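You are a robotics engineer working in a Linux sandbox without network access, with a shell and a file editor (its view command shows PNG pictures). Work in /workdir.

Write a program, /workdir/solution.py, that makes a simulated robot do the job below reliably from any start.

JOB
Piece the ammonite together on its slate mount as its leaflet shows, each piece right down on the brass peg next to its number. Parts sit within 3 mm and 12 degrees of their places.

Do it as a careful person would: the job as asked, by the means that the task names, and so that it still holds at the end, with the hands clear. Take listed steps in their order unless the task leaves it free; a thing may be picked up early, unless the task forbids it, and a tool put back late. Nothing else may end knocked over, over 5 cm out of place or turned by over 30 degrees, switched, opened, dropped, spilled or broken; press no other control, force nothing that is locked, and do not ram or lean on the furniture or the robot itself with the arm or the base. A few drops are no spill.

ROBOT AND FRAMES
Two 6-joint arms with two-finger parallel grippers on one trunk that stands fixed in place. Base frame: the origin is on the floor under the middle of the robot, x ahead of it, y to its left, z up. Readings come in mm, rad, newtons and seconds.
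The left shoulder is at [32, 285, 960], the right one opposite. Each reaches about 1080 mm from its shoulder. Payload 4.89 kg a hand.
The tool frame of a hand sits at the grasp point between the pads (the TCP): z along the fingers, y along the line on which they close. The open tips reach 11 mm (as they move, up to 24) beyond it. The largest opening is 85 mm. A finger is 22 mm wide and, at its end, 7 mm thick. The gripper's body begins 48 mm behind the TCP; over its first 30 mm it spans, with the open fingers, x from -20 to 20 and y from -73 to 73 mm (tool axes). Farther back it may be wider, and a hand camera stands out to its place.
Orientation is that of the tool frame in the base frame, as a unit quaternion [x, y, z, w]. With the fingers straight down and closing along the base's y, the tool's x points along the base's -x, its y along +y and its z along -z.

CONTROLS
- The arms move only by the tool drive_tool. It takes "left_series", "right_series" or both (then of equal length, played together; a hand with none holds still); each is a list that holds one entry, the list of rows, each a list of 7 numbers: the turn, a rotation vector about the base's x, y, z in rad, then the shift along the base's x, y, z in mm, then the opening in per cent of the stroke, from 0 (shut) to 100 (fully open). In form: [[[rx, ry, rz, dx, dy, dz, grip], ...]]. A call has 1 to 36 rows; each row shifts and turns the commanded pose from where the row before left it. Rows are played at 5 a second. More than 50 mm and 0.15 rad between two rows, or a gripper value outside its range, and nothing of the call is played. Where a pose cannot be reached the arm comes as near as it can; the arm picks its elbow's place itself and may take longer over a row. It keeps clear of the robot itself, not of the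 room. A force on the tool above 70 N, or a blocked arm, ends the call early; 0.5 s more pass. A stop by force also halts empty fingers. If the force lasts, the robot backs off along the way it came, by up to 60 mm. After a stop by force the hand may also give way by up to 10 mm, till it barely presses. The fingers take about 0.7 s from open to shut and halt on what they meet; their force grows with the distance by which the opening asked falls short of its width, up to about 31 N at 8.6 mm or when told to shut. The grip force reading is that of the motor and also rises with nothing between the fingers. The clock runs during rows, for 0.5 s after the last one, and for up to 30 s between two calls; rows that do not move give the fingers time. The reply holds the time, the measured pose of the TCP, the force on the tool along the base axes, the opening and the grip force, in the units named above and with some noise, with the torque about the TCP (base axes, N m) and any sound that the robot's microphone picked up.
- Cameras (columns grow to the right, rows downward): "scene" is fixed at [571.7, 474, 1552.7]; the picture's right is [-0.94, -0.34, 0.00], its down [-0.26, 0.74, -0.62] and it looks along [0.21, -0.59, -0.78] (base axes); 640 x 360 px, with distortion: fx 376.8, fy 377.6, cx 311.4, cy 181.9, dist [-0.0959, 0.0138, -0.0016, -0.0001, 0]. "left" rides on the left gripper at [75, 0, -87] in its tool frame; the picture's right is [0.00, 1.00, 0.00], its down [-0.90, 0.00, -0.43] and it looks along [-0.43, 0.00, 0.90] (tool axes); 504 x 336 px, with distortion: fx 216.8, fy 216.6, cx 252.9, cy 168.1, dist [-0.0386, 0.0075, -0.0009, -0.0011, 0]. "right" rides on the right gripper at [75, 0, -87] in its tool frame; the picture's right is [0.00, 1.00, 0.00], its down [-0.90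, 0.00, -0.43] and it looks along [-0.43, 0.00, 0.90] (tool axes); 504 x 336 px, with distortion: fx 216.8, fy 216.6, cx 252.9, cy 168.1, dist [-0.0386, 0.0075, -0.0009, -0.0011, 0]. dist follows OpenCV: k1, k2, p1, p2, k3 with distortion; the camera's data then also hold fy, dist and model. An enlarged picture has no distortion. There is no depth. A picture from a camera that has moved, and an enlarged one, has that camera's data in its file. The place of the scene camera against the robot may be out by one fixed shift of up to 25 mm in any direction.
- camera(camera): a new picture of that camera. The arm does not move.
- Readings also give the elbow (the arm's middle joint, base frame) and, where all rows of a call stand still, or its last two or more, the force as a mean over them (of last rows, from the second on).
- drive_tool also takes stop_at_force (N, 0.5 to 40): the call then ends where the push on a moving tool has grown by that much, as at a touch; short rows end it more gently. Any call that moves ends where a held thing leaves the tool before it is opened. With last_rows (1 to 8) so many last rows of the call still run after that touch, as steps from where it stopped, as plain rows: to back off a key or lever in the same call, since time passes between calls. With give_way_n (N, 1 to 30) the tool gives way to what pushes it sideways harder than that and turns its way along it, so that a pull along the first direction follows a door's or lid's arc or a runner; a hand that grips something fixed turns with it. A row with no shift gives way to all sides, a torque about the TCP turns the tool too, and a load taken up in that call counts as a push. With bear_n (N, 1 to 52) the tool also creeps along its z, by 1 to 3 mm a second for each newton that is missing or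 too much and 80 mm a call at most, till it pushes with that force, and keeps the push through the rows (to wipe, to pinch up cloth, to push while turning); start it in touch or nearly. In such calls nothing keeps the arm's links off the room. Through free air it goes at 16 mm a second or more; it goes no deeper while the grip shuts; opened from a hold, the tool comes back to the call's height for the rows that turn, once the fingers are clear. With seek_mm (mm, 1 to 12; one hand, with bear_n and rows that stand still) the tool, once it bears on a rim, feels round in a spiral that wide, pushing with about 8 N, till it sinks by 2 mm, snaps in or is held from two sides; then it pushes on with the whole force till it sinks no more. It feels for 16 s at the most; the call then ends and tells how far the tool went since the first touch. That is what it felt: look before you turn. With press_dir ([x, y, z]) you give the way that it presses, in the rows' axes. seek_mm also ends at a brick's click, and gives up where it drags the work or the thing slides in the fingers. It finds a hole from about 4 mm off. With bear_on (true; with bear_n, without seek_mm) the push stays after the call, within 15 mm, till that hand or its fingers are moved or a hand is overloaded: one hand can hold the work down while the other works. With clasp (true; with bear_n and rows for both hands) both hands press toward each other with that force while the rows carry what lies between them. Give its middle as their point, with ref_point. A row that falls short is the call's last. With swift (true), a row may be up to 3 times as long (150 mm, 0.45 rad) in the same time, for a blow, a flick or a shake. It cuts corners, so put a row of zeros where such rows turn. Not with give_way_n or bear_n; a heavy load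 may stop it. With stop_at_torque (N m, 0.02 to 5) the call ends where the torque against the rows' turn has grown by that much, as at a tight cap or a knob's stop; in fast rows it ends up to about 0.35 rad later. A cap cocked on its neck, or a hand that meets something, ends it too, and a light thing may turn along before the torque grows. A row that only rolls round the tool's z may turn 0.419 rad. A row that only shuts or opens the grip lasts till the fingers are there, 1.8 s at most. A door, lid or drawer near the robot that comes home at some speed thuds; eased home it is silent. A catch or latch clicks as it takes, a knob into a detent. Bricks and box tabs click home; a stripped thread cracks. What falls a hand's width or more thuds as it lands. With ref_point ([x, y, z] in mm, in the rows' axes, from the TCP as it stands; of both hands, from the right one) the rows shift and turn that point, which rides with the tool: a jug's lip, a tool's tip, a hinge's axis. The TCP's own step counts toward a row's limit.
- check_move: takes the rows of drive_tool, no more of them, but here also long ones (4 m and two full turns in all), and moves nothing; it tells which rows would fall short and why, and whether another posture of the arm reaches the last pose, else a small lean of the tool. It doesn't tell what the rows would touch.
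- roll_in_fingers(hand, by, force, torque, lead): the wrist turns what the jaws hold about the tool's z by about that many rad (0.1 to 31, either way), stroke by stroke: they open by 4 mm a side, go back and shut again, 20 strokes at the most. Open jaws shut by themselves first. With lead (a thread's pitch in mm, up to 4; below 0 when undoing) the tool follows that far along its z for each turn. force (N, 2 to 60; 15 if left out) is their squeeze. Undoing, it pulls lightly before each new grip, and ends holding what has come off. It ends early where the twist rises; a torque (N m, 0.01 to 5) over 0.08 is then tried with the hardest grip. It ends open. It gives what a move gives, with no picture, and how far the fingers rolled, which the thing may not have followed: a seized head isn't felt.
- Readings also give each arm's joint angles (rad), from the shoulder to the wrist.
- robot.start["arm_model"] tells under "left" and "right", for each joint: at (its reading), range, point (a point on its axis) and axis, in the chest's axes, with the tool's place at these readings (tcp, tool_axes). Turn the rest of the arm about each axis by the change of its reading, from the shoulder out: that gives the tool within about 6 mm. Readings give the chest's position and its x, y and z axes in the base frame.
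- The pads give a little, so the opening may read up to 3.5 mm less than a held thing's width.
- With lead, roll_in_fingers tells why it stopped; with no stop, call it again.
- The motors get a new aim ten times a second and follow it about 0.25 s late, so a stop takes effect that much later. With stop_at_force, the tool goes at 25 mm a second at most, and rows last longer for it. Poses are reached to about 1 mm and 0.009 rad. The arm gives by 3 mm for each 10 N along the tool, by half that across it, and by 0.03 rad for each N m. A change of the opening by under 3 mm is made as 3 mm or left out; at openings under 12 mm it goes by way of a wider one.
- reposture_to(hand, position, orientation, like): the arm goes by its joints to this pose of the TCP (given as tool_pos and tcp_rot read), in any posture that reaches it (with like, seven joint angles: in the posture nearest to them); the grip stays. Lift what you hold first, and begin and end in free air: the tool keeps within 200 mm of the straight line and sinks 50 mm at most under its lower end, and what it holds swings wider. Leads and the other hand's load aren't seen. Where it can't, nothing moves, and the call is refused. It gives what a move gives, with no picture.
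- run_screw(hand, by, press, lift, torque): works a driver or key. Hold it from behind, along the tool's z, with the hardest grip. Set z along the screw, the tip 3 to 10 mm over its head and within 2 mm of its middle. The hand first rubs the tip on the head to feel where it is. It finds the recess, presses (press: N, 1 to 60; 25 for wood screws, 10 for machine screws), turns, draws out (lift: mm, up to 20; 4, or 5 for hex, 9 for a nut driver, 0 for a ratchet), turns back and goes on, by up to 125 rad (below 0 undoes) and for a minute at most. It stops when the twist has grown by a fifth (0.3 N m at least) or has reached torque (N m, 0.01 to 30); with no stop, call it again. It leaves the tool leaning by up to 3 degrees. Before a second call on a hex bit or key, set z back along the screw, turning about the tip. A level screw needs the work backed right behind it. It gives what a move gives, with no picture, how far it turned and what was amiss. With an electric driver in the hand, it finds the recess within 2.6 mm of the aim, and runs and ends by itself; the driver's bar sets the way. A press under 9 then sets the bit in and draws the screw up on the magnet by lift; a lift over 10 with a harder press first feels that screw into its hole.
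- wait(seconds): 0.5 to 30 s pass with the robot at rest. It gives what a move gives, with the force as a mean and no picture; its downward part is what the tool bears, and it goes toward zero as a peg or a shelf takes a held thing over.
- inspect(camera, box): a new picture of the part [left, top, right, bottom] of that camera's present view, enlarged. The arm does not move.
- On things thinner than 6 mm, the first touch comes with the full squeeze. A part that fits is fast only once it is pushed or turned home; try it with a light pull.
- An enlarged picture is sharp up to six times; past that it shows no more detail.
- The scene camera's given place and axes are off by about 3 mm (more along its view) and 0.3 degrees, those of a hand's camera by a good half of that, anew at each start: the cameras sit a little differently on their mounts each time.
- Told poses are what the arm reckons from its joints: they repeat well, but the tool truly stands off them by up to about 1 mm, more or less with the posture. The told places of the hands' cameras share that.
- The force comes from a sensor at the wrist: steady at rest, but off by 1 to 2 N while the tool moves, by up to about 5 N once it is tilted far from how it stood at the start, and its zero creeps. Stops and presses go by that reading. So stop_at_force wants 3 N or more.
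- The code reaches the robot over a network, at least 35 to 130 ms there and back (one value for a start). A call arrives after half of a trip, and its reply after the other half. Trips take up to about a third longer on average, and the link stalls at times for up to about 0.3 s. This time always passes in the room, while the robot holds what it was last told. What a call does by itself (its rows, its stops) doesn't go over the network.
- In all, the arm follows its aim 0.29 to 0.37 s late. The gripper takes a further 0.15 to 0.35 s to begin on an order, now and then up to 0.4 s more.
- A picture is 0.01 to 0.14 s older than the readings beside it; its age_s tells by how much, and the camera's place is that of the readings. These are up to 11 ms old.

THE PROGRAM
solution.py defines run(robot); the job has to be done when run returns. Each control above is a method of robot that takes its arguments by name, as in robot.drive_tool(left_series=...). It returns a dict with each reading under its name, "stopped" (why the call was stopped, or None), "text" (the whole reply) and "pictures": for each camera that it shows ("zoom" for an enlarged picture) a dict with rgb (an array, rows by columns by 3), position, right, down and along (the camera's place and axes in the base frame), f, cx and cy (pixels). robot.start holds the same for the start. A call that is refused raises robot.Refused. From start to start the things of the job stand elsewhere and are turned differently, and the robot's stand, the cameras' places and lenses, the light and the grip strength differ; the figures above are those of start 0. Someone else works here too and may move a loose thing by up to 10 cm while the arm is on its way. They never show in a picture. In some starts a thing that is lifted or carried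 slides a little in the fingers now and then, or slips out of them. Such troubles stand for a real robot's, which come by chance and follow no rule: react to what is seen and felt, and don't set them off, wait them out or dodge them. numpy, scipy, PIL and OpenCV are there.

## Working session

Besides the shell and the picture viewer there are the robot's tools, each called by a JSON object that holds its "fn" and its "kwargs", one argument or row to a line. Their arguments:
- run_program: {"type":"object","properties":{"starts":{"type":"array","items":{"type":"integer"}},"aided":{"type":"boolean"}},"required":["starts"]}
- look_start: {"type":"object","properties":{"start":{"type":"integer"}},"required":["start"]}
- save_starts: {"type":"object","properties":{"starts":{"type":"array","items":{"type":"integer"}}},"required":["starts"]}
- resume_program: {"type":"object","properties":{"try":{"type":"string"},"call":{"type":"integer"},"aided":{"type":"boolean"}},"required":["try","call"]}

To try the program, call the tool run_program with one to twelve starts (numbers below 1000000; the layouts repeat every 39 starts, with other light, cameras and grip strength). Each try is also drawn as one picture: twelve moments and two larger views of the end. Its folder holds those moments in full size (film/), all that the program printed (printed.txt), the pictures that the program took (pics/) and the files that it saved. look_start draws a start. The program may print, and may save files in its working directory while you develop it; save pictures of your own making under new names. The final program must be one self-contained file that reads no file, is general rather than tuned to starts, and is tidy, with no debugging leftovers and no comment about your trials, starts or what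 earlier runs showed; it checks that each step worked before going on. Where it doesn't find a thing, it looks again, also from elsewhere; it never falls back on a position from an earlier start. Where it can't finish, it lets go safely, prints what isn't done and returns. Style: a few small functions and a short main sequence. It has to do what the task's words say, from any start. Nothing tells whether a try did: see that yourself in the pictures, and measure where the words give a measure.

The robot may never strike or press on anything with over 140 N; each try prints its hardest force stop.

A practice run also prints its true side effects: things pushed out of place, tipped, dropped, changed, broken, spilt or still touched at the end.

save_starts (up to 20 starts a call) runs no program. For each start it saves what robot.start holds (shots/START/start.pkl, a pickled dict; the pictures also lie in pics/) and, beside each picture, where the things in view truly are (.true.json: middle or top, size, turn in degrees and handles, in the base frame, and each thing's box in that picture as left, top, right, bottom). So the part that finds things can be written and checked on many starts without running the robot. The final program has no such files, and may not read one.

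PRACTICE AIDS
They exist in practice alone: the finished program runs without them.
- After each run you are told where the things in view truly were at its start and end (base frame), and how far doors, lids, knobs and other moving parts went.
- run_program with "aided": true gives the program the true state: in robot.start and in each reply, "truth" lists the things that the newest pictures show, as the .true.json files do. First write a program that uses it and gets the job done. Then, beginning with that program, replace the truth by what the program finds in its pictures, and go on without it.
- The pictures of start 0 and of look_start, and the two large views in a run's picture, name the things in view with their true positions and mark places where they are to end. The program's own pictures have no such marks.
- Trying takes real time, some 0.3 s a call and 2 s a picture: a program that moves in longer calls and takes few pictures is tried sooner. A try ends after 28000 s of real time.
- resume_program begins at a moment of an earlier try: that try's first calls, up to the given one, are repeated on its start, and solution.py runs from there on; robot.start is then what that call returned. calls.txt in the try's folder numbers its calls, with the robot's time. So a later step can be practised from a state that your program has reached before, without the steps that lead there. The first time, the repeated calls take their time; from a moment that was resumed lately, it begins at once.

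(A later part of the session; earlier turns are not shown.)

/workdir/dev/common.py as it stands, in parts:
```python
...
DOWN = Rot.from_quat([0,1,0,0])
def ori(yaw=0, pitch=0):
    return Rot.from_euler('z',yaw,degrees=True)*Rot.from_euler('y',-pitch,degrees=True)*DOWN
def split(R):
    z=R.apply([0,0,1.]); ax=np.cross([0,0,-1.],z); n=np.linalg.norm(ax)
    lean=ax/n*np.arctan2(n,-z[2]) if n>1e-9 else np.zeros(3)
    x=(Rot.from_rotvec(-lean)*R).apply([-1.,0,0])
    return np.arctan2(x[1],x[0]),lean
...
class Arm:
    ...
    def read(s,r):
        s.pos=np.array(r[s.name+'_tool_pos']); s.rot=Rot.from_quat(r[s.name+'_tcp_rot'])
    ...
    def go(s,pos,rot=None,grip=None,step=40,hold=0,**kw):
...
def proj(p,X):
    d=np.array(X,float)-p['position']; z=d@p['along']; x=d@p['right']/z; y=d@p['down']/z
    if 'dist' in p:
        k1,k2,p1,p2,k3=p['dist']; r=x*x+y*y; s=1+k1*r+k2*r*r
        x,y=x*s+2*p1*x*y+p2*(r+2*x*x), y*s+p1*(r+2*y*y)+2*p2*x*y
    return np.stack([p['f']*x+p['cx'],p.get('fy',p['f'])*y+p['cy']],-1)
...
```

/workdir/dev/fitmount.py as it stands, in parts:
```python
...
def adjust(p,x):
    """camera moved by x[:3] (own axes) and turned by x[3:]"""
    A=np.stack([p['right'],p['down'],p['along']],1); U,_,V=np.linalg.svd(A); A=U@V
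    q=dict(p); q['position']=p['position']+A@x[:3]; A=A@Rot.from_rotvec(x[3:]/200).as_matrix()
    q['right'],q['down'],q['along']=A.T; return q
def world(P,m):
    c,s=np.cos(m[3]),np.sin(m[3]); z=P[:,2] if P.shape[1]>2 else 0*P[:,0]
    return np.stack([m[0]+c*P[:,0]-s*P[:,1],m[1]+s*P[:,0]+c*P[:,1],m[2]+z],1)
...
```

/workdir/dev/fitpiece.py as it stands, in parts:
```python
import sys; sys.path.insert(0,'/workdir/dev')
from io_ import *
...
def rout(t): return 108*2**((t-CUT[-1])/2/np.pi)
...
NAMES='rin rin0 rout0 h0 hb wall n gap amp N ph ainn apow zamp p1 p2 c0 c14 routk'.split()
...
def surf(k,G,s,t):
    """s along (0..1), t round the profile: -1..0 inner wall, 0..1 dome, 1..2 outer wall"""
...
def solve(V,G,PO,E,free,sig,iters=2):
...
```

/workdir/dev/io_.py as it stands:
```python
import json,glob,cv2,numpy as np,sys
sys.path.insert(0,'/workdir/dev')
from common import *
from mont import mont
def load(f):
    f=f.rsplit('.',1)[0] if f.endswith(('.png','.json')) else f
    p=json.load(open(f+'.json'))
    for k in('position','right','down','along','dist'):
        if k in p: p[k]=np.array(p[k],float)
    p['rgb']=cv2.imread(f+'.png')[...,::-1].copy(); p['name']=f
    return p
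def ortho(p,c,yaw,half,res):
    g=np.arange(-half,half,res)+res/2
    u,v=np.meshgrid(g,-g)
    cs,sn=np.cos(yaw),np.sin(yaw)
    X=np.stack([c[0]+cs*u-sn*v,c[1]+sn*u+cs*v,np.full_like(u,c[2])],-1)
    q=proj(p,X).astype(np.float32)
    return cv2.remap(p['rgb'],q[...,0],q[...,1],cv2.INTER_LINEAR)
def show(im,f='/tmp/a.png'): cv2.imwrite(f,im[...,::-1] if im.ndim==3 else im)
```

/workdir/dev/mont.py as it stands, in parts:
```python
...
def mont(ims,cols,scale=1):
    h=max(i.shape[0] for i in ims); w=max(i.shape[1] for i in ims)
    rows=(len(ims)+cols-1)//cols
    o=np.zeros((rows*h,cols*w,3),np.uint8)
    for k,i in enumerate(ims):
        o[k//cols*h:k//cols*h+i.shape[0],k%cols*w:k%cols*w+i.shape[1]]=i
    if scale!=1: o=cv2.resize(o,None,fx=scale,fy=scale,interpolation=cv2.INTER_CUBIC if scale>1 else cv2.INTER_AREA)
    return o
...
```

```bash
cd /workdir; cat > dev/fitlabel.py <<'EOF'
import sys; sys.path.insert(0,'/workdir/dev')
from fitpiece import *
V,G,PO,E=pickle.load(open('dev/piece2.pkl','rb'))
for k,x in dict(p1=0,p2=0,apow=1.4,zamp=1,c0=np.radians(1),c14=0,N=56,ph=-2.6,h0=38.3).items(): G[NAMES.index(k)]=x
import fitpiece
om=fitpiece.match
def m2(v,G,pose,e):
    sa,ta,tb,w,n=om(v,G,pose,e); return sa,ta,tb,w,n*np.where((ta>.06)&(ta<.94),0.0,1)[:,None]
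fitpiece.match=m2
solve(V,G,PO,E,'rin rin0 rout0 routk gap amp ph'.split(),.1,4)
def lab(q,x,y): return np.stack([q[0]+x,q[1]+y,q[2]+q[3]*x+q[4]*y+q[5]*x*x+q[6]*y*y+q[8]*x*y],-1)
a=np.linspace(0,2*np.pi,60,endpoint=False); Q=[]; tex=[]; dbg=[]
for k in range(1,15):
    vs=[(adjust(v['p'],e),PO[v['ri'],k-1]) for v,e in zip(V,E) if v['k']==k]
    H=surf(k,G,np.array(.5),np.array(.5))[2]; q=np.array([0,0,H+.5,0,0,-0.2/H,0,min(9,0.35*H),0.])
    for rng in (2.5,1.5,.8,.5):
        obs=[]
        for p,po in vs:
            s=np.arange(-rng-.2,rng+.2,.04); r=q[7]+s
            uv=proj(p,world(lab(q,r*np.cos(a)[:,None],r*np.sin(a)[:,None]).reshape(-1,3),po)).reshape(60,-1,2)
            I=map_coordinates(p['rgb'][...,2].astype(float),[uv[...,1],uv[...,0]],order=1); g=I[:,:-10]-I[:,10:]
            from scipy.ndimage import gaussian_filter1d as gf
            g=gf(g,2,axis=1); j=g.argmax(1); ok=g.max(1)>15; i=np.arange(60); t=np.roll(uv[i,j+5]*0+uv[:,len(s)//2],1,0)-np.roll(uv[:,len(s)//2],-1,0)
            obs.append((ok,uv[i,j+5],t[:,::-1]*[1,-1]/np.linalg.norm(t,axis=1)[:,None]*200/p['f']))
        def res(q): return np.concatenate([((uv-proj(p,world(lab(q,q[7]*np.cos(a),q[7]*np.sin(a)),po)))*n).sum(1)[ok] for (p,po),(ok,uv,n) in zip(vs,obs)]+[[q[6]*1e3]])
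        sol=least_squares(res,q,loss='cauchy',f_scale=rng/6); q=sol.x
    print(k,'H %.2f'%H,q*[1,1,1,1,1,100,100,1,100],np.median(abs(sol.fun)).round(3)); Q.append(q)
    g=(np.arange(160)-79.5)/80*q[7]*1.1; y,x=np.meshgrid(g,g); t=[]
    for p,po in vs:
        d=p['position']-po[:3]
        if d[2]/np.linalg.norm(d)<.85: continue
        uv=proj(p,world(lab(q,x,y).reshape(-1,3),po)).reshape(160,160,2).astype(np.float32); I=cv2.remap(p['rgb'],uv[...,0],uv[...,1],cv2.INTER_CUBIC).astype(float)
        t.append(I)
    tex.append(np.mean(t,0).astype(np.uint8))
pickle.dump((V,G,PO,E,np.array(Q)),open('dev/piece3.pkl','wb'))
show(mont(tex,7,1.6))
EOF
python3 dev/fitlabel.py; cat > /tmp/t.py <<'EOF'
import sys; sys.path.insert(0,'/workdir/dev')
from fitpiece import *
x,V,(b,la,off,T,M,H,E)=pickle.load(open('dev/mount.pkl','rb'))
ims=[]
for s,ri in ((25,0),(19,1)):
  LOG=pickle.load(open(f'runs/006_start{s}/log.pkl','rb'))
  full=[(t,p) for t,p in LOG if t[0]=='mount' and 'dist' in p]
  for i,(t,p) in enumerate(full):
    q=adjust(p,H[ri*2+(t[1]=='right')]+E[ri*8+i]); ims.append(ortho(q,M[ri][:3],M[ri][3],160,0.2).astype(float))
im=np.median(ims,0).astype(np.uint8); show(im)
g=im[...,2].astype(float)-im[...,0]
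pr=g[600:1000].mean(0); d=np.diff(gaussian:=cv2.GaussianBlur(pr[None],(0,0),2)[0]); print((d[:400].argmin()+1)*.2-160,(1200+d[1200:].argmax()+1)*.2-160)
pr=g[:,600:1000].mean(1); d=np.diff(cv2.GaussianBlur(pr[None],(0,0),2)[0]); print(160-(d[:400].argmin()+1)*.2,160-(1200+d[1200:].argmax()+1)*.2)
EOF
cp /tmp/a.png /tmp/b.png; python3 /tmp/t.py
```

```text
0.0 {'rin': 0.5004, 'rin0': 0.5885, 'rout0': -0.7734, 'routk': 1.0004, 'gap': 0.6867, 'amp': 0.0294, 'ph': -2.5269}
0.0 {'rin': 0.5008, 'rin0': 0.5794, 'rout0': -0.7857, 'routk': 1.0006, 'gap': 0.6882, 'amp': 0.0294, 'ph': -2.5073}
0.0 {'rin': 0.5008, 'rin0': 0.5749, 'rout0': -0.7892, 'routk': 1.0006, 'gap': 0.6874, 'amp': 0.0293, 'ph': -2.5021}
0.0 {'rin': 0.5008, 'rin0': 0.5751, 'rout0': -0.7883, 'routk': 1.0005, 'gap': 0.6871, 'amp': 0.0293, 'ph': -2.5009}
1 H 17.81 [-0.166 -0.278 19.167  0.015  0.093 -4.836 -0.     6.002  1.766] 0.072
2 H 18.95 [-0.163 -0.363 20.472  0.028  0.105 -4.223 -0.     6.561  1.966] 0.071
3 H 20.19 [-0.402  0.613 21.17   0.049  0.006 -3.27   0.     7.913  1.178] 0.143
4 H 21.68 [ 0.047 -0.078 22.855  0.076  0.072 -2.165 -0.     8.191  1.463] 0.095
5 H 23.15 [-0.224 -0.423 24.459  0.023  0.091 -2.963  0.     8.444  1.169] 0.077
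6 H 24.69 [-0.256 -0.391 25.702  0.021  0.081 -2.39   0.     8.465  1.01 ] 0.074
7 H 26.16 [-0.265 -0.455 27.38   0.041  0.103 -2.198 -0.     8.454  1.275] 0.072
8 H 27.58 [-0.294 -0.478 28.88   0.034  0.098 -1.881  0.     8.461  1.028] 0.067
9 H 28.80 [-0.287  0.162 29.964 -0.055  0.046 -0.802  0.     8.948 -0.894] 0.134
10 H 30.79 [-0.289 -0.429 32.127  0.03   0.091 -1.514  0.     8.522  0.937] 0.1
11 H 32.05 [-0.317 -0.452 33.827  0.038  0.096 -1.321 -0.     8.522  0.895] 0.081
12 H 33.56 [-0.296 -0.428 35.576  0.043  0.091 -1.093 -0.     8.511  0.988] 0.096
13 H 35.25 [-0.249  0.142 36.693  0.017 -0.006 -0.661 -0.     9.016  0.163] 0.144
14 H 36.95 [-0.299 -0.376 39.356  0.034  0.087 -0.935 -0.     8.58   0.906] 0.103
-117.0 132.60000000000002
94.8 -123.60000000000002
```

View /tmp/b.png

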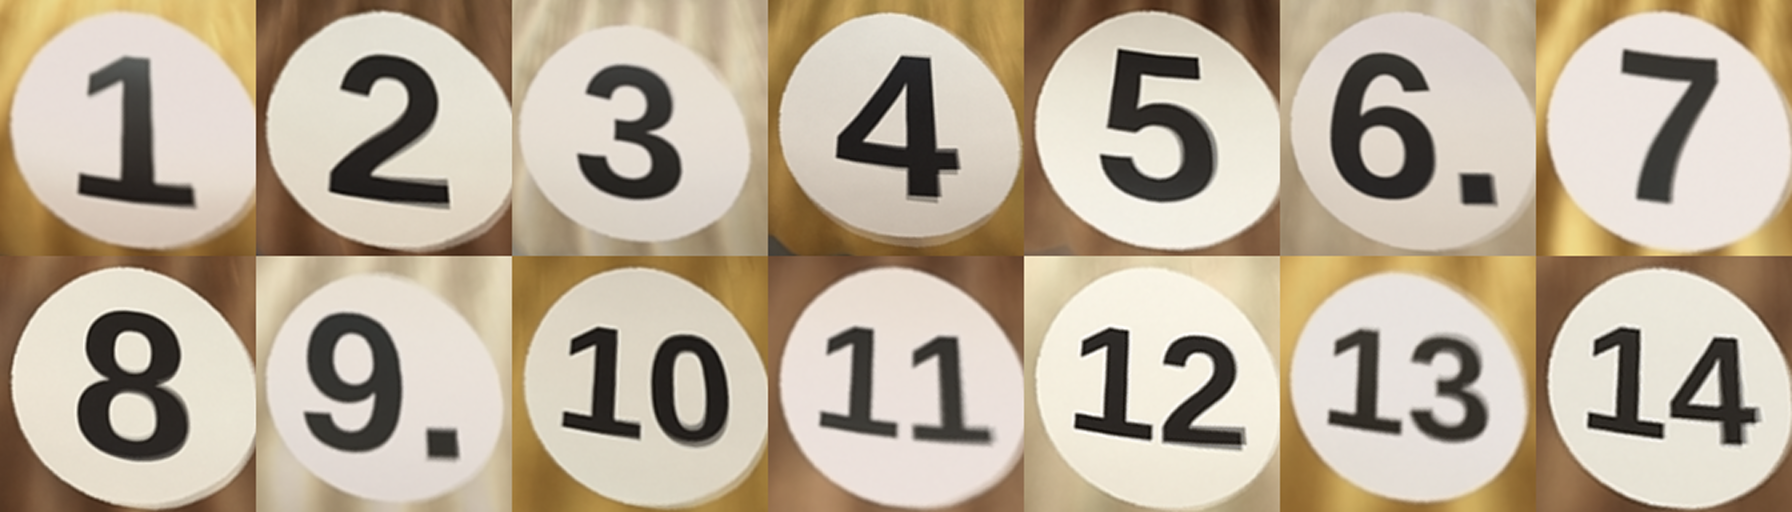

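View /tmp/a.png

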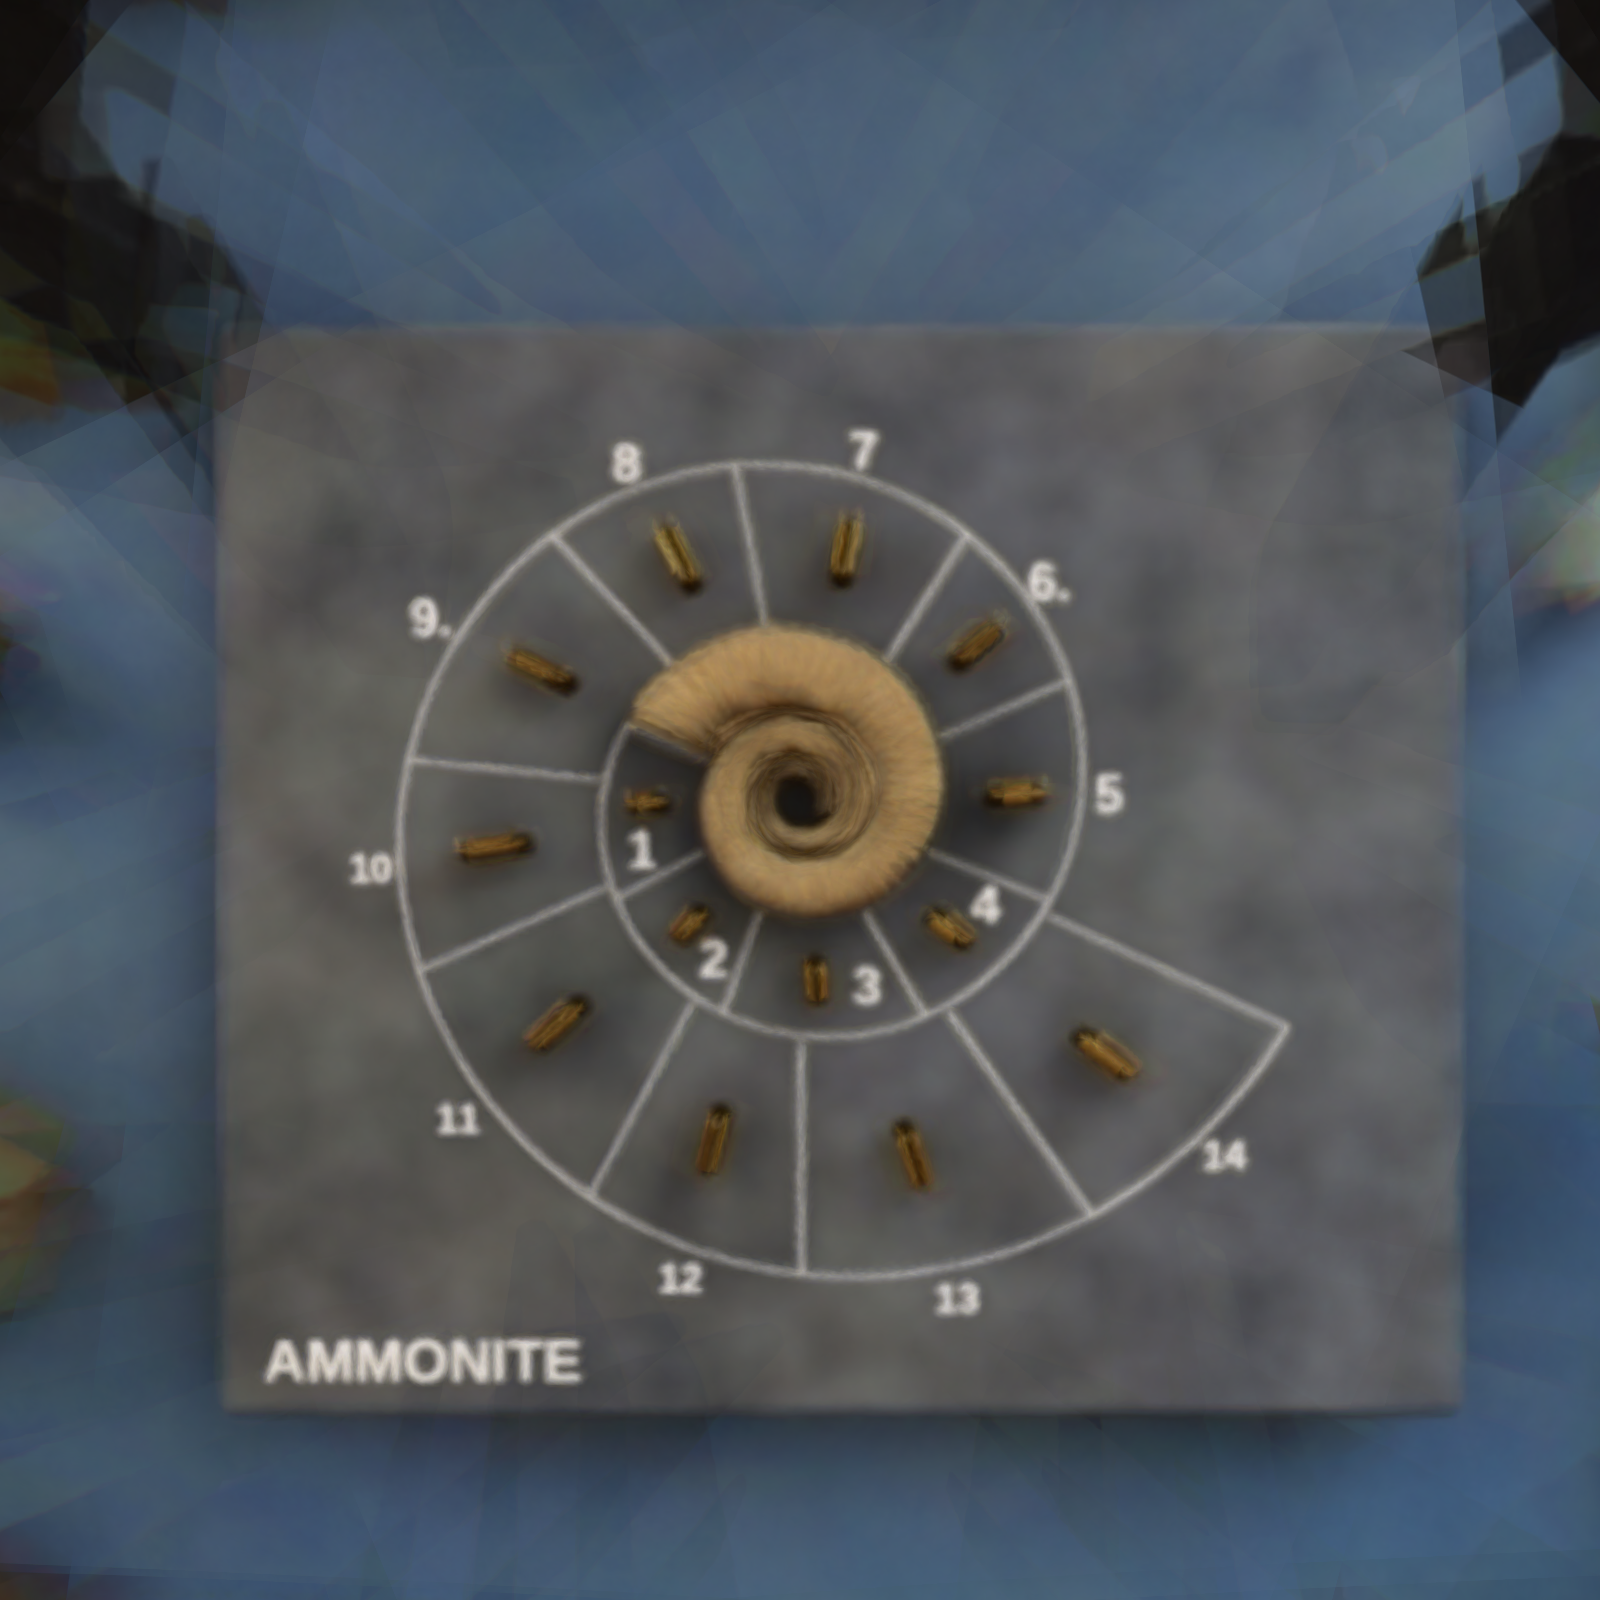

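```bash
cd /workdir; cat > dev/fitlabel2.py <<'EOF'
import sys; sys.path.insert(0,'/workdir/dev')
from fitpiece import *
from scipy.ndimage import gaussian_filter1d as gf
V,G,PO,E,Q0=pickle.load(open('dev/piece3.pkl','rb'))
CUT=CUT.copy(); CUT[0]=np.radians(156)
def lab(k,q,x,y):
    am=(CUT[k-1]+CUT[k])/2; rc=0.75*rout(am); d=(y*q[6]+q[1])/rc; gr=2**(d/2/np.pi); r=(rc+x+q[0])*gr
    return np.stack([r*np.cos(d)-rc,r*np.sin(d),(q[2]+q[3]*x+q[5]*x*x)*gr**0.77+q[4]*y],-1)
if __name__=='__main__':
  a=np.linspace(0,2*np.pi,60,endpoint=False); Q=[]; tex=[]; dbg=[]
  for k in range(1,15):
    vs=[(adjust(v['p'],e),PO[v['ri'],k-1]) for v,e in zip(V,E) if v['k']==k]
    H=surf(k,G,np.array(.5),np.array(.5))[2]; q=np.array([0,0,Q0[k-1,2],0,0,Q0[k-1,5],1,min(9,Q0[k-1,7]*1.06)])
    for rng in (1,.8,.5,.3):
        obs=[]
        for p,po in vs:
            s=np.arange(-rng-.2,rng+.2,.02); r=q[7]+s
            uv=proj(p,world(lab(k,q,r*np.cos(a)[:,None],r*np.sin(a)[:,None]).reshape(-1,3),po)).reshape(60,-1,2)
            I=map_coordinates(p['rgb'][...,2].astype(float),[uv[...,1],uv[...,0]],order=1); g=I[:,:-20]-I[:,20:]
            g=gf(g,4,axis=1); j=g.argmax(1); ok=g.max(1)>15; i=np.arange(60); t=np.roll(uv[:,len(s)//2],1,0)-np.roll(uv[:,len(s)//2],-1,0)
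            obs.append((ok,uv[i,j+10],t[:,::-1]*[1,-1]/np.linalg.norm(t,axis=1)[:,None]*200/p['f']))
        def res(q): return np.concatenate([((uv-proj(p,world(lab(k,q,q[7]*np.cos(a),q[7]*np.sin(a)),po)))*n).sum(1)[ok] for (p,po),(ok,uv,n) in zip(vs,obs)])
        sol=least_squares(res,q,loss='cauchy',f_scale=rng/6); q=sol.x
    am=(CUT[k-1]+CUT[k])/2
    print(k,'R %.2f H %.2f'%(rout(am),H),q*[1,1,1,1,1,100,1,1],np.median(abs(sol.fun)).round(3),'%.3f %.3f %.3f'%(q[2]/(rout(am)/108)**.77,q[5]*rout(am)**2/q[2],q[7]/rout(am))); Q.append(q)
    g=(np.arange(160)-79.5)/80*q[7]*1.1; y,x=np.meshgrid(g,g); t=[]
    for p,po in vs:
        d=p['position']-po[:3]
        if d[2]/np.linalg.norm(d)<.85: continue
        uv=proj(p,world(lab(k,q,x,y).reshape(-1,3),po)).reshape(160,160,2).astype(np.float32); I=cv2.remap(p['rgb'],uv[...,0],uv[...,1],cv2.INTER_CUBIC).astype(float)
        t.append(I)
    tex.append(np.mean(t,0).astype(np.uint8))
  pickle.dump((np.array(Q),tex),open('dev/label.pkl','wb'))
  show(mont(tex,7,1.6))
EOF
python3 dev/fitlabel2.py; cat > /tmp/t.py <<'EOF'
import sys; sys.path.insert(0,'/workdir/dev')
from fitpiece import *
CUT[0]=np.radians(156)
x,V,(b,la,off,T,M,H,E)=pickle.load(open('dev/mount.pkl','rb'))
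ims=[]
for k in range(1,15):
    am=(CUT[k-1]+CUT[k])/2; rc=.75*rout(am); best=[(-9,),(-9,),(-9,)]
    for ri,h,e,p in V:
        q=adjust(p,H[h]+E[e]); m=M[ri]; c=world(np.array([[rc*np.cos(am),rc*np.sin(am)]]),m)[0]; a=am+m[3]
        u=proj(q,c)
        if not(40<u[0]<464 and 40<u[1]<290): continue
        d=q['position']-c; d/=np.linalg.norm(d); er=np.array([np.cos(a),np.sin(a),0]); et=np.cross([0,0,1],er)
        for i,sc in enumerate((d[2],abs(d@et),d@er)):
            if sc>best[i][0]: best[i]=(sc,q,c,er,et,d)
    for i,(sc,q,c,er,et,d) in enumerate(best):
        g=(np.arange(220)-109.5)*.1; u,v=np.meshgrid(g,-g); ez=np.array([0,0,1.])
        X=[c+u[...,None]*er+v[...,None]*et+ez*6,c+u[...,None]*er+(v[...,None]+4)*ez+et*np.sign(d@et)*1.5,c+u[...,None]*et+(v[...,None]+4)*ez+er*min(6.5,.13*rout(am)*.8)][i]
        uv=proj(q,X).astype(np.float32); o=cv2.remap(q['rgb'],uv[...,0],uv[...,1],cv2.INTER_CUBIC); o=(255*(o/255.)**.6).astype(np.uint8)
        for t in range(10,220,10): o[t,10::10]=(0,255,0)
        o[110,::2]=o[::2,110]=(255,0,0); cv2.putText(o,str(k),(3,15),0,.5,(255,255,255)); ims.append(o)
show(mont(ims,9),'/tmp/b.png')
EOF
python3 /tmp/t.py
```

```text
1 R 40.22 H 17.81 [-0.06   0.072 18.875 -0.001 -0.008 -4.1    1.068  6.074] 0.022 40.383 -3.514 0.151
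2 R 44.03 H 18.95 [-0.026  0.035 20.107 -0.001 -0.006 -3.571  1.064  6.67 ] 0.027 40.123 -3.443 0.151
3 R 48.11 H 20.19 [-0.038  0.068 21.332 -0.003 -0.008 -3.196  1.059  7.299] 0.041 39.761 -3.468 0.152
4 R 52.36 H 21.68 [-0.017  0.032 22.695 -0.002 -0.001 -2.856  1.052  7.995] 0.028 39.630 -3.450 0.153
5 R 56.77 H 23.15 [-0.017  0.053 24.1   -0.    -0.002 -2.556  1.048  8.642] 0.029 39.543 -3.418 0.152
6 R 61.32 H 24.69 [-0.014  0.023 25.447 -0.002  0.    -2.128  1.045  8.634] 0.031 39.350 -3.144 0.141
7 R 66.04 H 26.16 [ 0.014  0.029 26.914 -0.002 -0.003 -1.811  1.041  8.697] 0.038 39.309 -2.933 0.132
8 R 70.98 H 27.58 [-0.01   0.027 28.495 -0.001  0.001 -1.545  1.039  8.712] 0.022 39.367 -2.732 0.123
9 R 76.15 H 28.80 [ 0.002  0.059 30.031 -0.001  0.001 -1.303  1.037  8.709] 0.03 39.303 -2.516 0.114
10 R 81.53 H 30.79 [-0.02   0.04  31.757 -0.001 -0.001 -1.17   1.033  8.751] 0.036 39.431 -2.448 0.107
11 R 87.05 H 32.05 [ 0.004  0.042 33.434  0.001  0.002 -1.043  1.032  8.802] 0.034 39.473 -2.365 0.101
12 R 92.76 H 33.56 [ 0.028  0.031 35.249 -0.001  0.003 -0.869  1.028  8.771] 0.03 39.629 -2.122 0.095
13 R 98.56 H 35.25 [ 0.011  0.053 37.037 -0.002  0.001 -0.842  1.027  8.829] 0.039 39.740 -2.208 0.090
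14 R 104.93 H 36.95 [ 0.038  0.054 39.037 -0.002  0.004 -0.724  1.026  8.836] 0.035 39.915 -2.041 0.084
```

View /tmp/a.png

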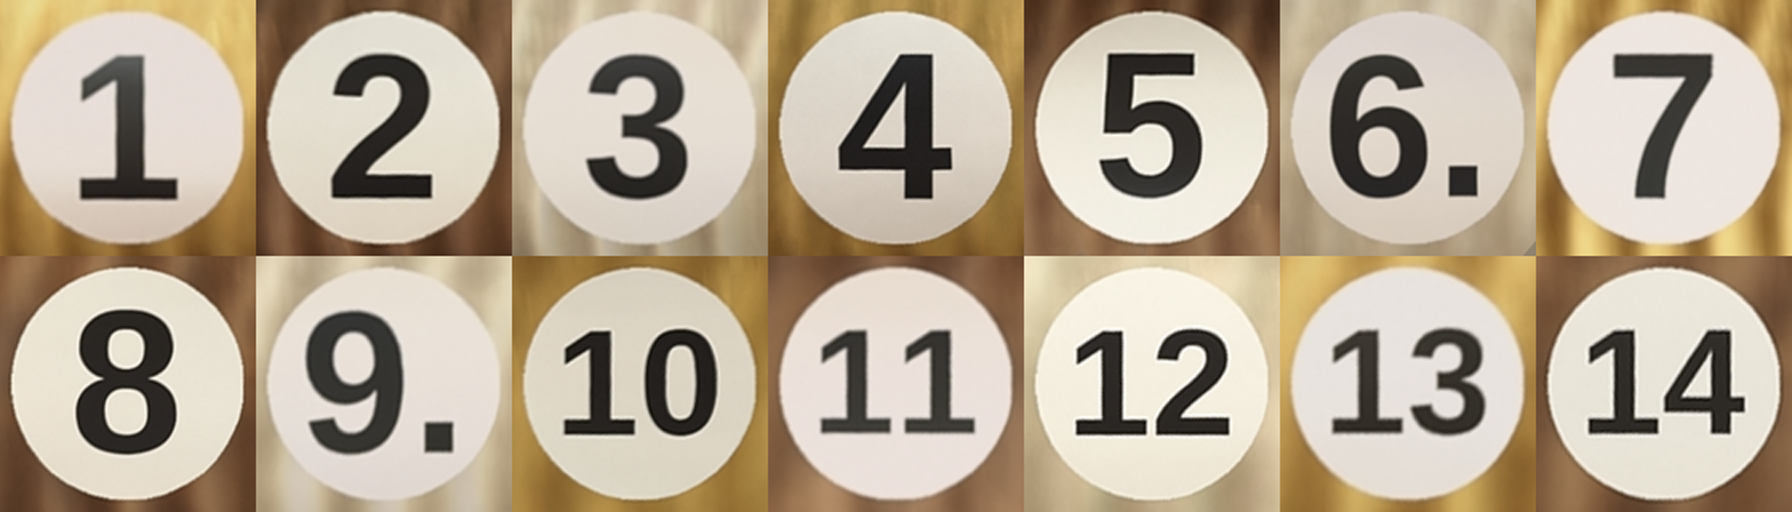

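View /tmp/b.png

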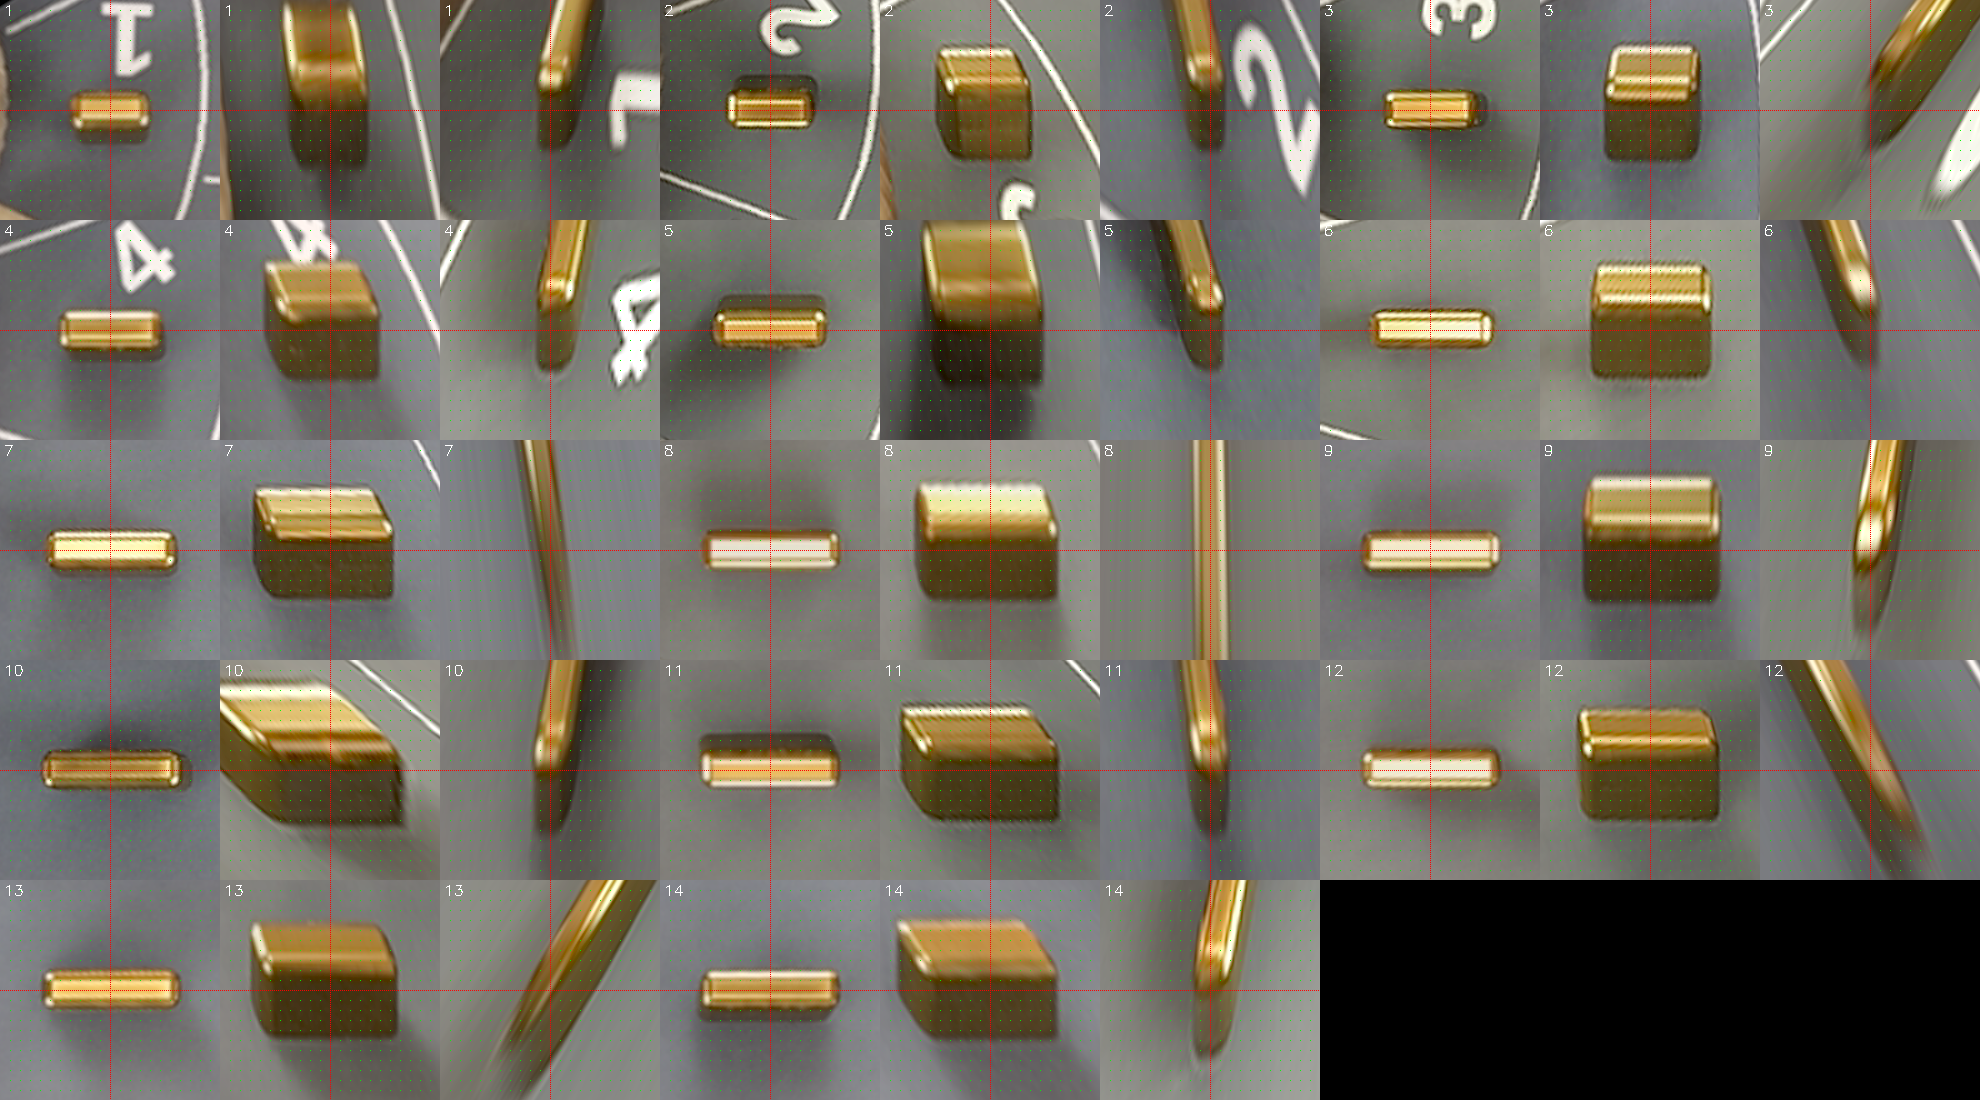

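```bash
cd /workdir; cat dev/common.py > solution.py; cat >> solution.py <<'EOF'
def run(robot):
    L=Arm(robot,'left')
    m=[t for t in robot.start['truth'] if t['name']=='slate mount'][0]
    c=np.array(m['centre'])
    L.go(c+[0,0,70],ori(0),hold=0)
    def show(tag,r): print(tag,r['clock'],r['left_tool_pos'],np.round((Rot.from_quat(r['left_tcp_rot'])*DOWN.inv()).as_rotvec()*1000,1),r['left_force'],r['left_grip_width'],r['stopped'])
    for i in range(3): show('wait',robot.wait(seconds=0.5))
    for d in ([0,0,0],[.3,0,0],[.3,0,0],[.3,0,0],[-.3,0,0],[-.3,0,0],[-.3,0,0],[0,1,0],[0,1,0],[0,-1,0],[0,-1,0],[0,0,-5],[0,0,-5],[0,0,10],[0,0,0],[0,0,0]):
        show(d,robot.drive_tool(left_series=[[[0,0,0,*d,100]]])); show('   wait',robot.wait(seconds=0.5))
    for d in ([.005,0,0],[.005,0,0],[-.01,0,0],[0,0,.01],[0,0,-.01]):
        show(d,robot.drive_tool(left_series=[[[*d,0,0,0,100]]]))
    L.read(robot.wait(seconds=.5))
    for g in (0,25,45,65,100):
        L.go(c+[-20,-105,50],ori(90),grip=g,hold=2)
        r=L.go(L.pos+[0,0,-40],step=2,stop_at_force=4); show('rest',robot.wait(seconds=.5))
    print(r['text'])
    L.go(c+[0,0,70],grip=0); L.go(c+[-130,0,70]); L.go(c+[-130,0,15])
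    r=L.go(L.pos+[35,0,0],step=2,stop_at_force=30); print(r['text'])
    L.go(L.pos+[-10,0,0]); L.go(L.pos+[0,0,100])
EOF
```

```text
(no output)
```

{"fn": "run_program", "kwargs": {
  "starts": [19],
  "aided": true
}}

```text
start 19: the program ran to its end; ended at 88 s after 63 calls; force stops 0; side effects: none; picture: runs/007_start19/film.png
truly, at the start (base frame, mm): slate mount middle [771.0, 48.0, 754.0], turned -94.0 degrees; ammonite piece middle [826.0, -183.0, 750.0], turned 158.0 degrees; ammonite piece middle [860.0, 392.0, 750.0], turned 153.0 degrees; ammonite piece middle [723.0, -248.0, 751.0], turned 133.0 degrees; ammonite piece middle [889.0, 331.0, 751.0], turned -153.0 degrees; ammonite piece middle [623.0, 369.0, 752.0], turned 77.0 degrees; ammonite piece middle [835.0, -123.0, 753.0], turned -63.0 degrees; ammonite piece middle [928.0, -276.0, 754.0], turned -91.0 degrees; ammonite piece middle [830.0, 259.0, 754.0], turned -10.0 degrees; ammonite piece middle [820.0, -261.0, 755.0], turned 167.0 degrees; ammonite piece middle [906.0, 219.0, 756.0], turned 178.0 degrees; ammonite piece middle [647.0, -162.0, 757.0], turned 75.0 degrees; ammonite piece middle [698.0, 378.0, 758.0], turned -164.0 degrees; ammonite piece middle [931.0, -166.0, 759.0], turned 166.0 degrees; ammonite piece middle [627.0, 261.0, 760.0], turned -157.0 degrees
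truly, at the end (base frame, mm): slate mount middle [778.0, 48.0, 754.0], turned -93.0 degrees; ammonite piece middle [826.0, -183.0, 750.0], turned 158.0 degrees; ammonite piece middle [860.0, 392.0, 750.0], turned 153.0 degrees; ammonite piece middle [723.0, -248.0, 751.0], turned 133.0 degrees; ammonite piece middle [889.0, 331.0, 751.0], turned -153.0 degrees; ammonite piece middle [623.0, 369.0, 752.0], turned 77.0 degrees; ammonite piece middle [835.0, -123.0, 753.0], turned -63.0 degrees; ammonite piece middle [928.0, -276.0, 754.0], turned -91.0 degrees; ammonite piece middle [830.0, 259.0, 754.0], turned -10.0 degrees; ammonite piece middle [820.0, -261.0, 755.0], turned 167.0 degrees; ammonite piece middle [906.0, 219.0, 756.0], turned 178.0 degrees; ammonite piece middle [647.0, -162.0, 757.0], turned 75.0 degrees; ammonite piece middle [698.0, 378.0, 758.0], turned -164.0 degrees; ammonite piece middle [931.0, -166.0, 759.0], turned 166.0 degrees; ammonite piece middle [627.0, 261.0, 760.0], turned -157.0 degrees; ammonite leaflet middle [1084.0, -17.0, 873.0], turned -88.0 degrees
ip_width: 85.2
left_grasp_force: 0.2
left_joint angles: [0.443, 1.058, 0.0, 0.927, 1.984, 1.571, 2.011]
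left_elbow: [390.9, 254.8, 1168.0]
right_tool_pos: [664.9, -379.4, 1046.3]
right_tcp_rot: [0.0, 1.0, -0.001, 0.0]
right_force: [0.1, -0.2, 0.1]
right_ft_torque: [0.03, 0.01, -0.01]
right_grip_width: 85.2
right_grasp_force: 0.0
right_joint angles: [-0.155, 0.257, 0.0, 1.527, 1.784, 1.573, -0.154]
right_elbow: [168.0, -430.0, 1371.2]
left joints allow a turn about the tool's z of: [5.061, -1.047]
chest position: [0.1, 0.1, 960.1]
chest axes: [[1.0, 0.0, 0.0], [0.0, 1.0, 0.0], [0.0, 0.0, 1.0]]
stopped in row 20 (left hand): the force on the tool changed by as much as was asked; the commanded pose now lies on the row's line, as far along as the tool got
left go [771.  48. 824.] -> [770.4  48.7 823.2] rot err 0.000 reach 699 None 80.0 [-0.2, 0.0, -0.3] 0.0 24.9
left go [641.  48. 824.] -> [641.3  47.5 824.9] rot err 0.002 reach 586 None 81.6 [0.0, 0.0, -0.1] 0.0 25.2
left go [641.  48. 769.] -> [641.1  48.3 768.9] rot err 0.003 reach 579 None 82.8 [0.2, 0.2, 0.6] 0.0 25.0
left go [676.1  48.3 768.9] -> [653.6  48.5 768.2] rot err 0.003 reach 610 stopped in row 12 (left hand): the force on the tool changed by as much as was asked; the commanded pose now lies on the row's line, as far along as the tool got 85.7 [0.1, -0.2, -0.1] 0.0 24.8
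clock: 85.7
left_tool_pos: [653.6, 48.5, 768.2]
left_tcp_rot: [-0.705, 0.709, 0.001, 0.0]
left_force: [0.1, -0.2, -0.1]
left_ft_torque: [0.02, 0.0, 0.01]
left_grip_width: 0.0
left_grasp_force: 24.8
left_joint angles: [0.367, 0.759, 0.0, 1.527, 2.285, 1.573, 1.934]
left_elbow: [331.1, 308.0, 1267.8]
right_tool_pos: [665.0, -379.4, 1046.2]
right_tcp_rot: [0.0, 1.0, -0.001, 0.0]
right_force: [0.2, 0.2, 0.5]
right_ft_torque: [-0.04, 0.03, -0.01]
right_grip_width: 85.2
right_grasp_force: 0.1
right_joint angles: [-0.155, 0.257, 0.0, 1.527, 1.784, 1.573, -0.154]
right_elbow: [168.0, -430.0, 1371.2]
left joints allow a turn about the tool's z of: [4.887, -1.047]
chest position: [0.2, 0.1, 960.1]
chest axes: [[1.0, 0.0, 0.0], [0.0, 1.0, 0.0], [0.0, 0.0, 1.0]]
stopped in row 12 (left hand): the force on the tool changed by as much as was asked; the commanded pose now lies on the row's line, as far along as the tool got
left go [643.6  48.5 768.2] -> [643.4  48.3 769. ] rot err 0.003 reach 581 None 86.7 [0.0, 0.0, 0.2] 0.0 25.2
left go [643.4  48.3 869. ] -> [642.8  47.9 868.2] rot err 0.005 reach 599 None 88.0 [-0.6, 0.1, -0.6] 0.0 25.0
```

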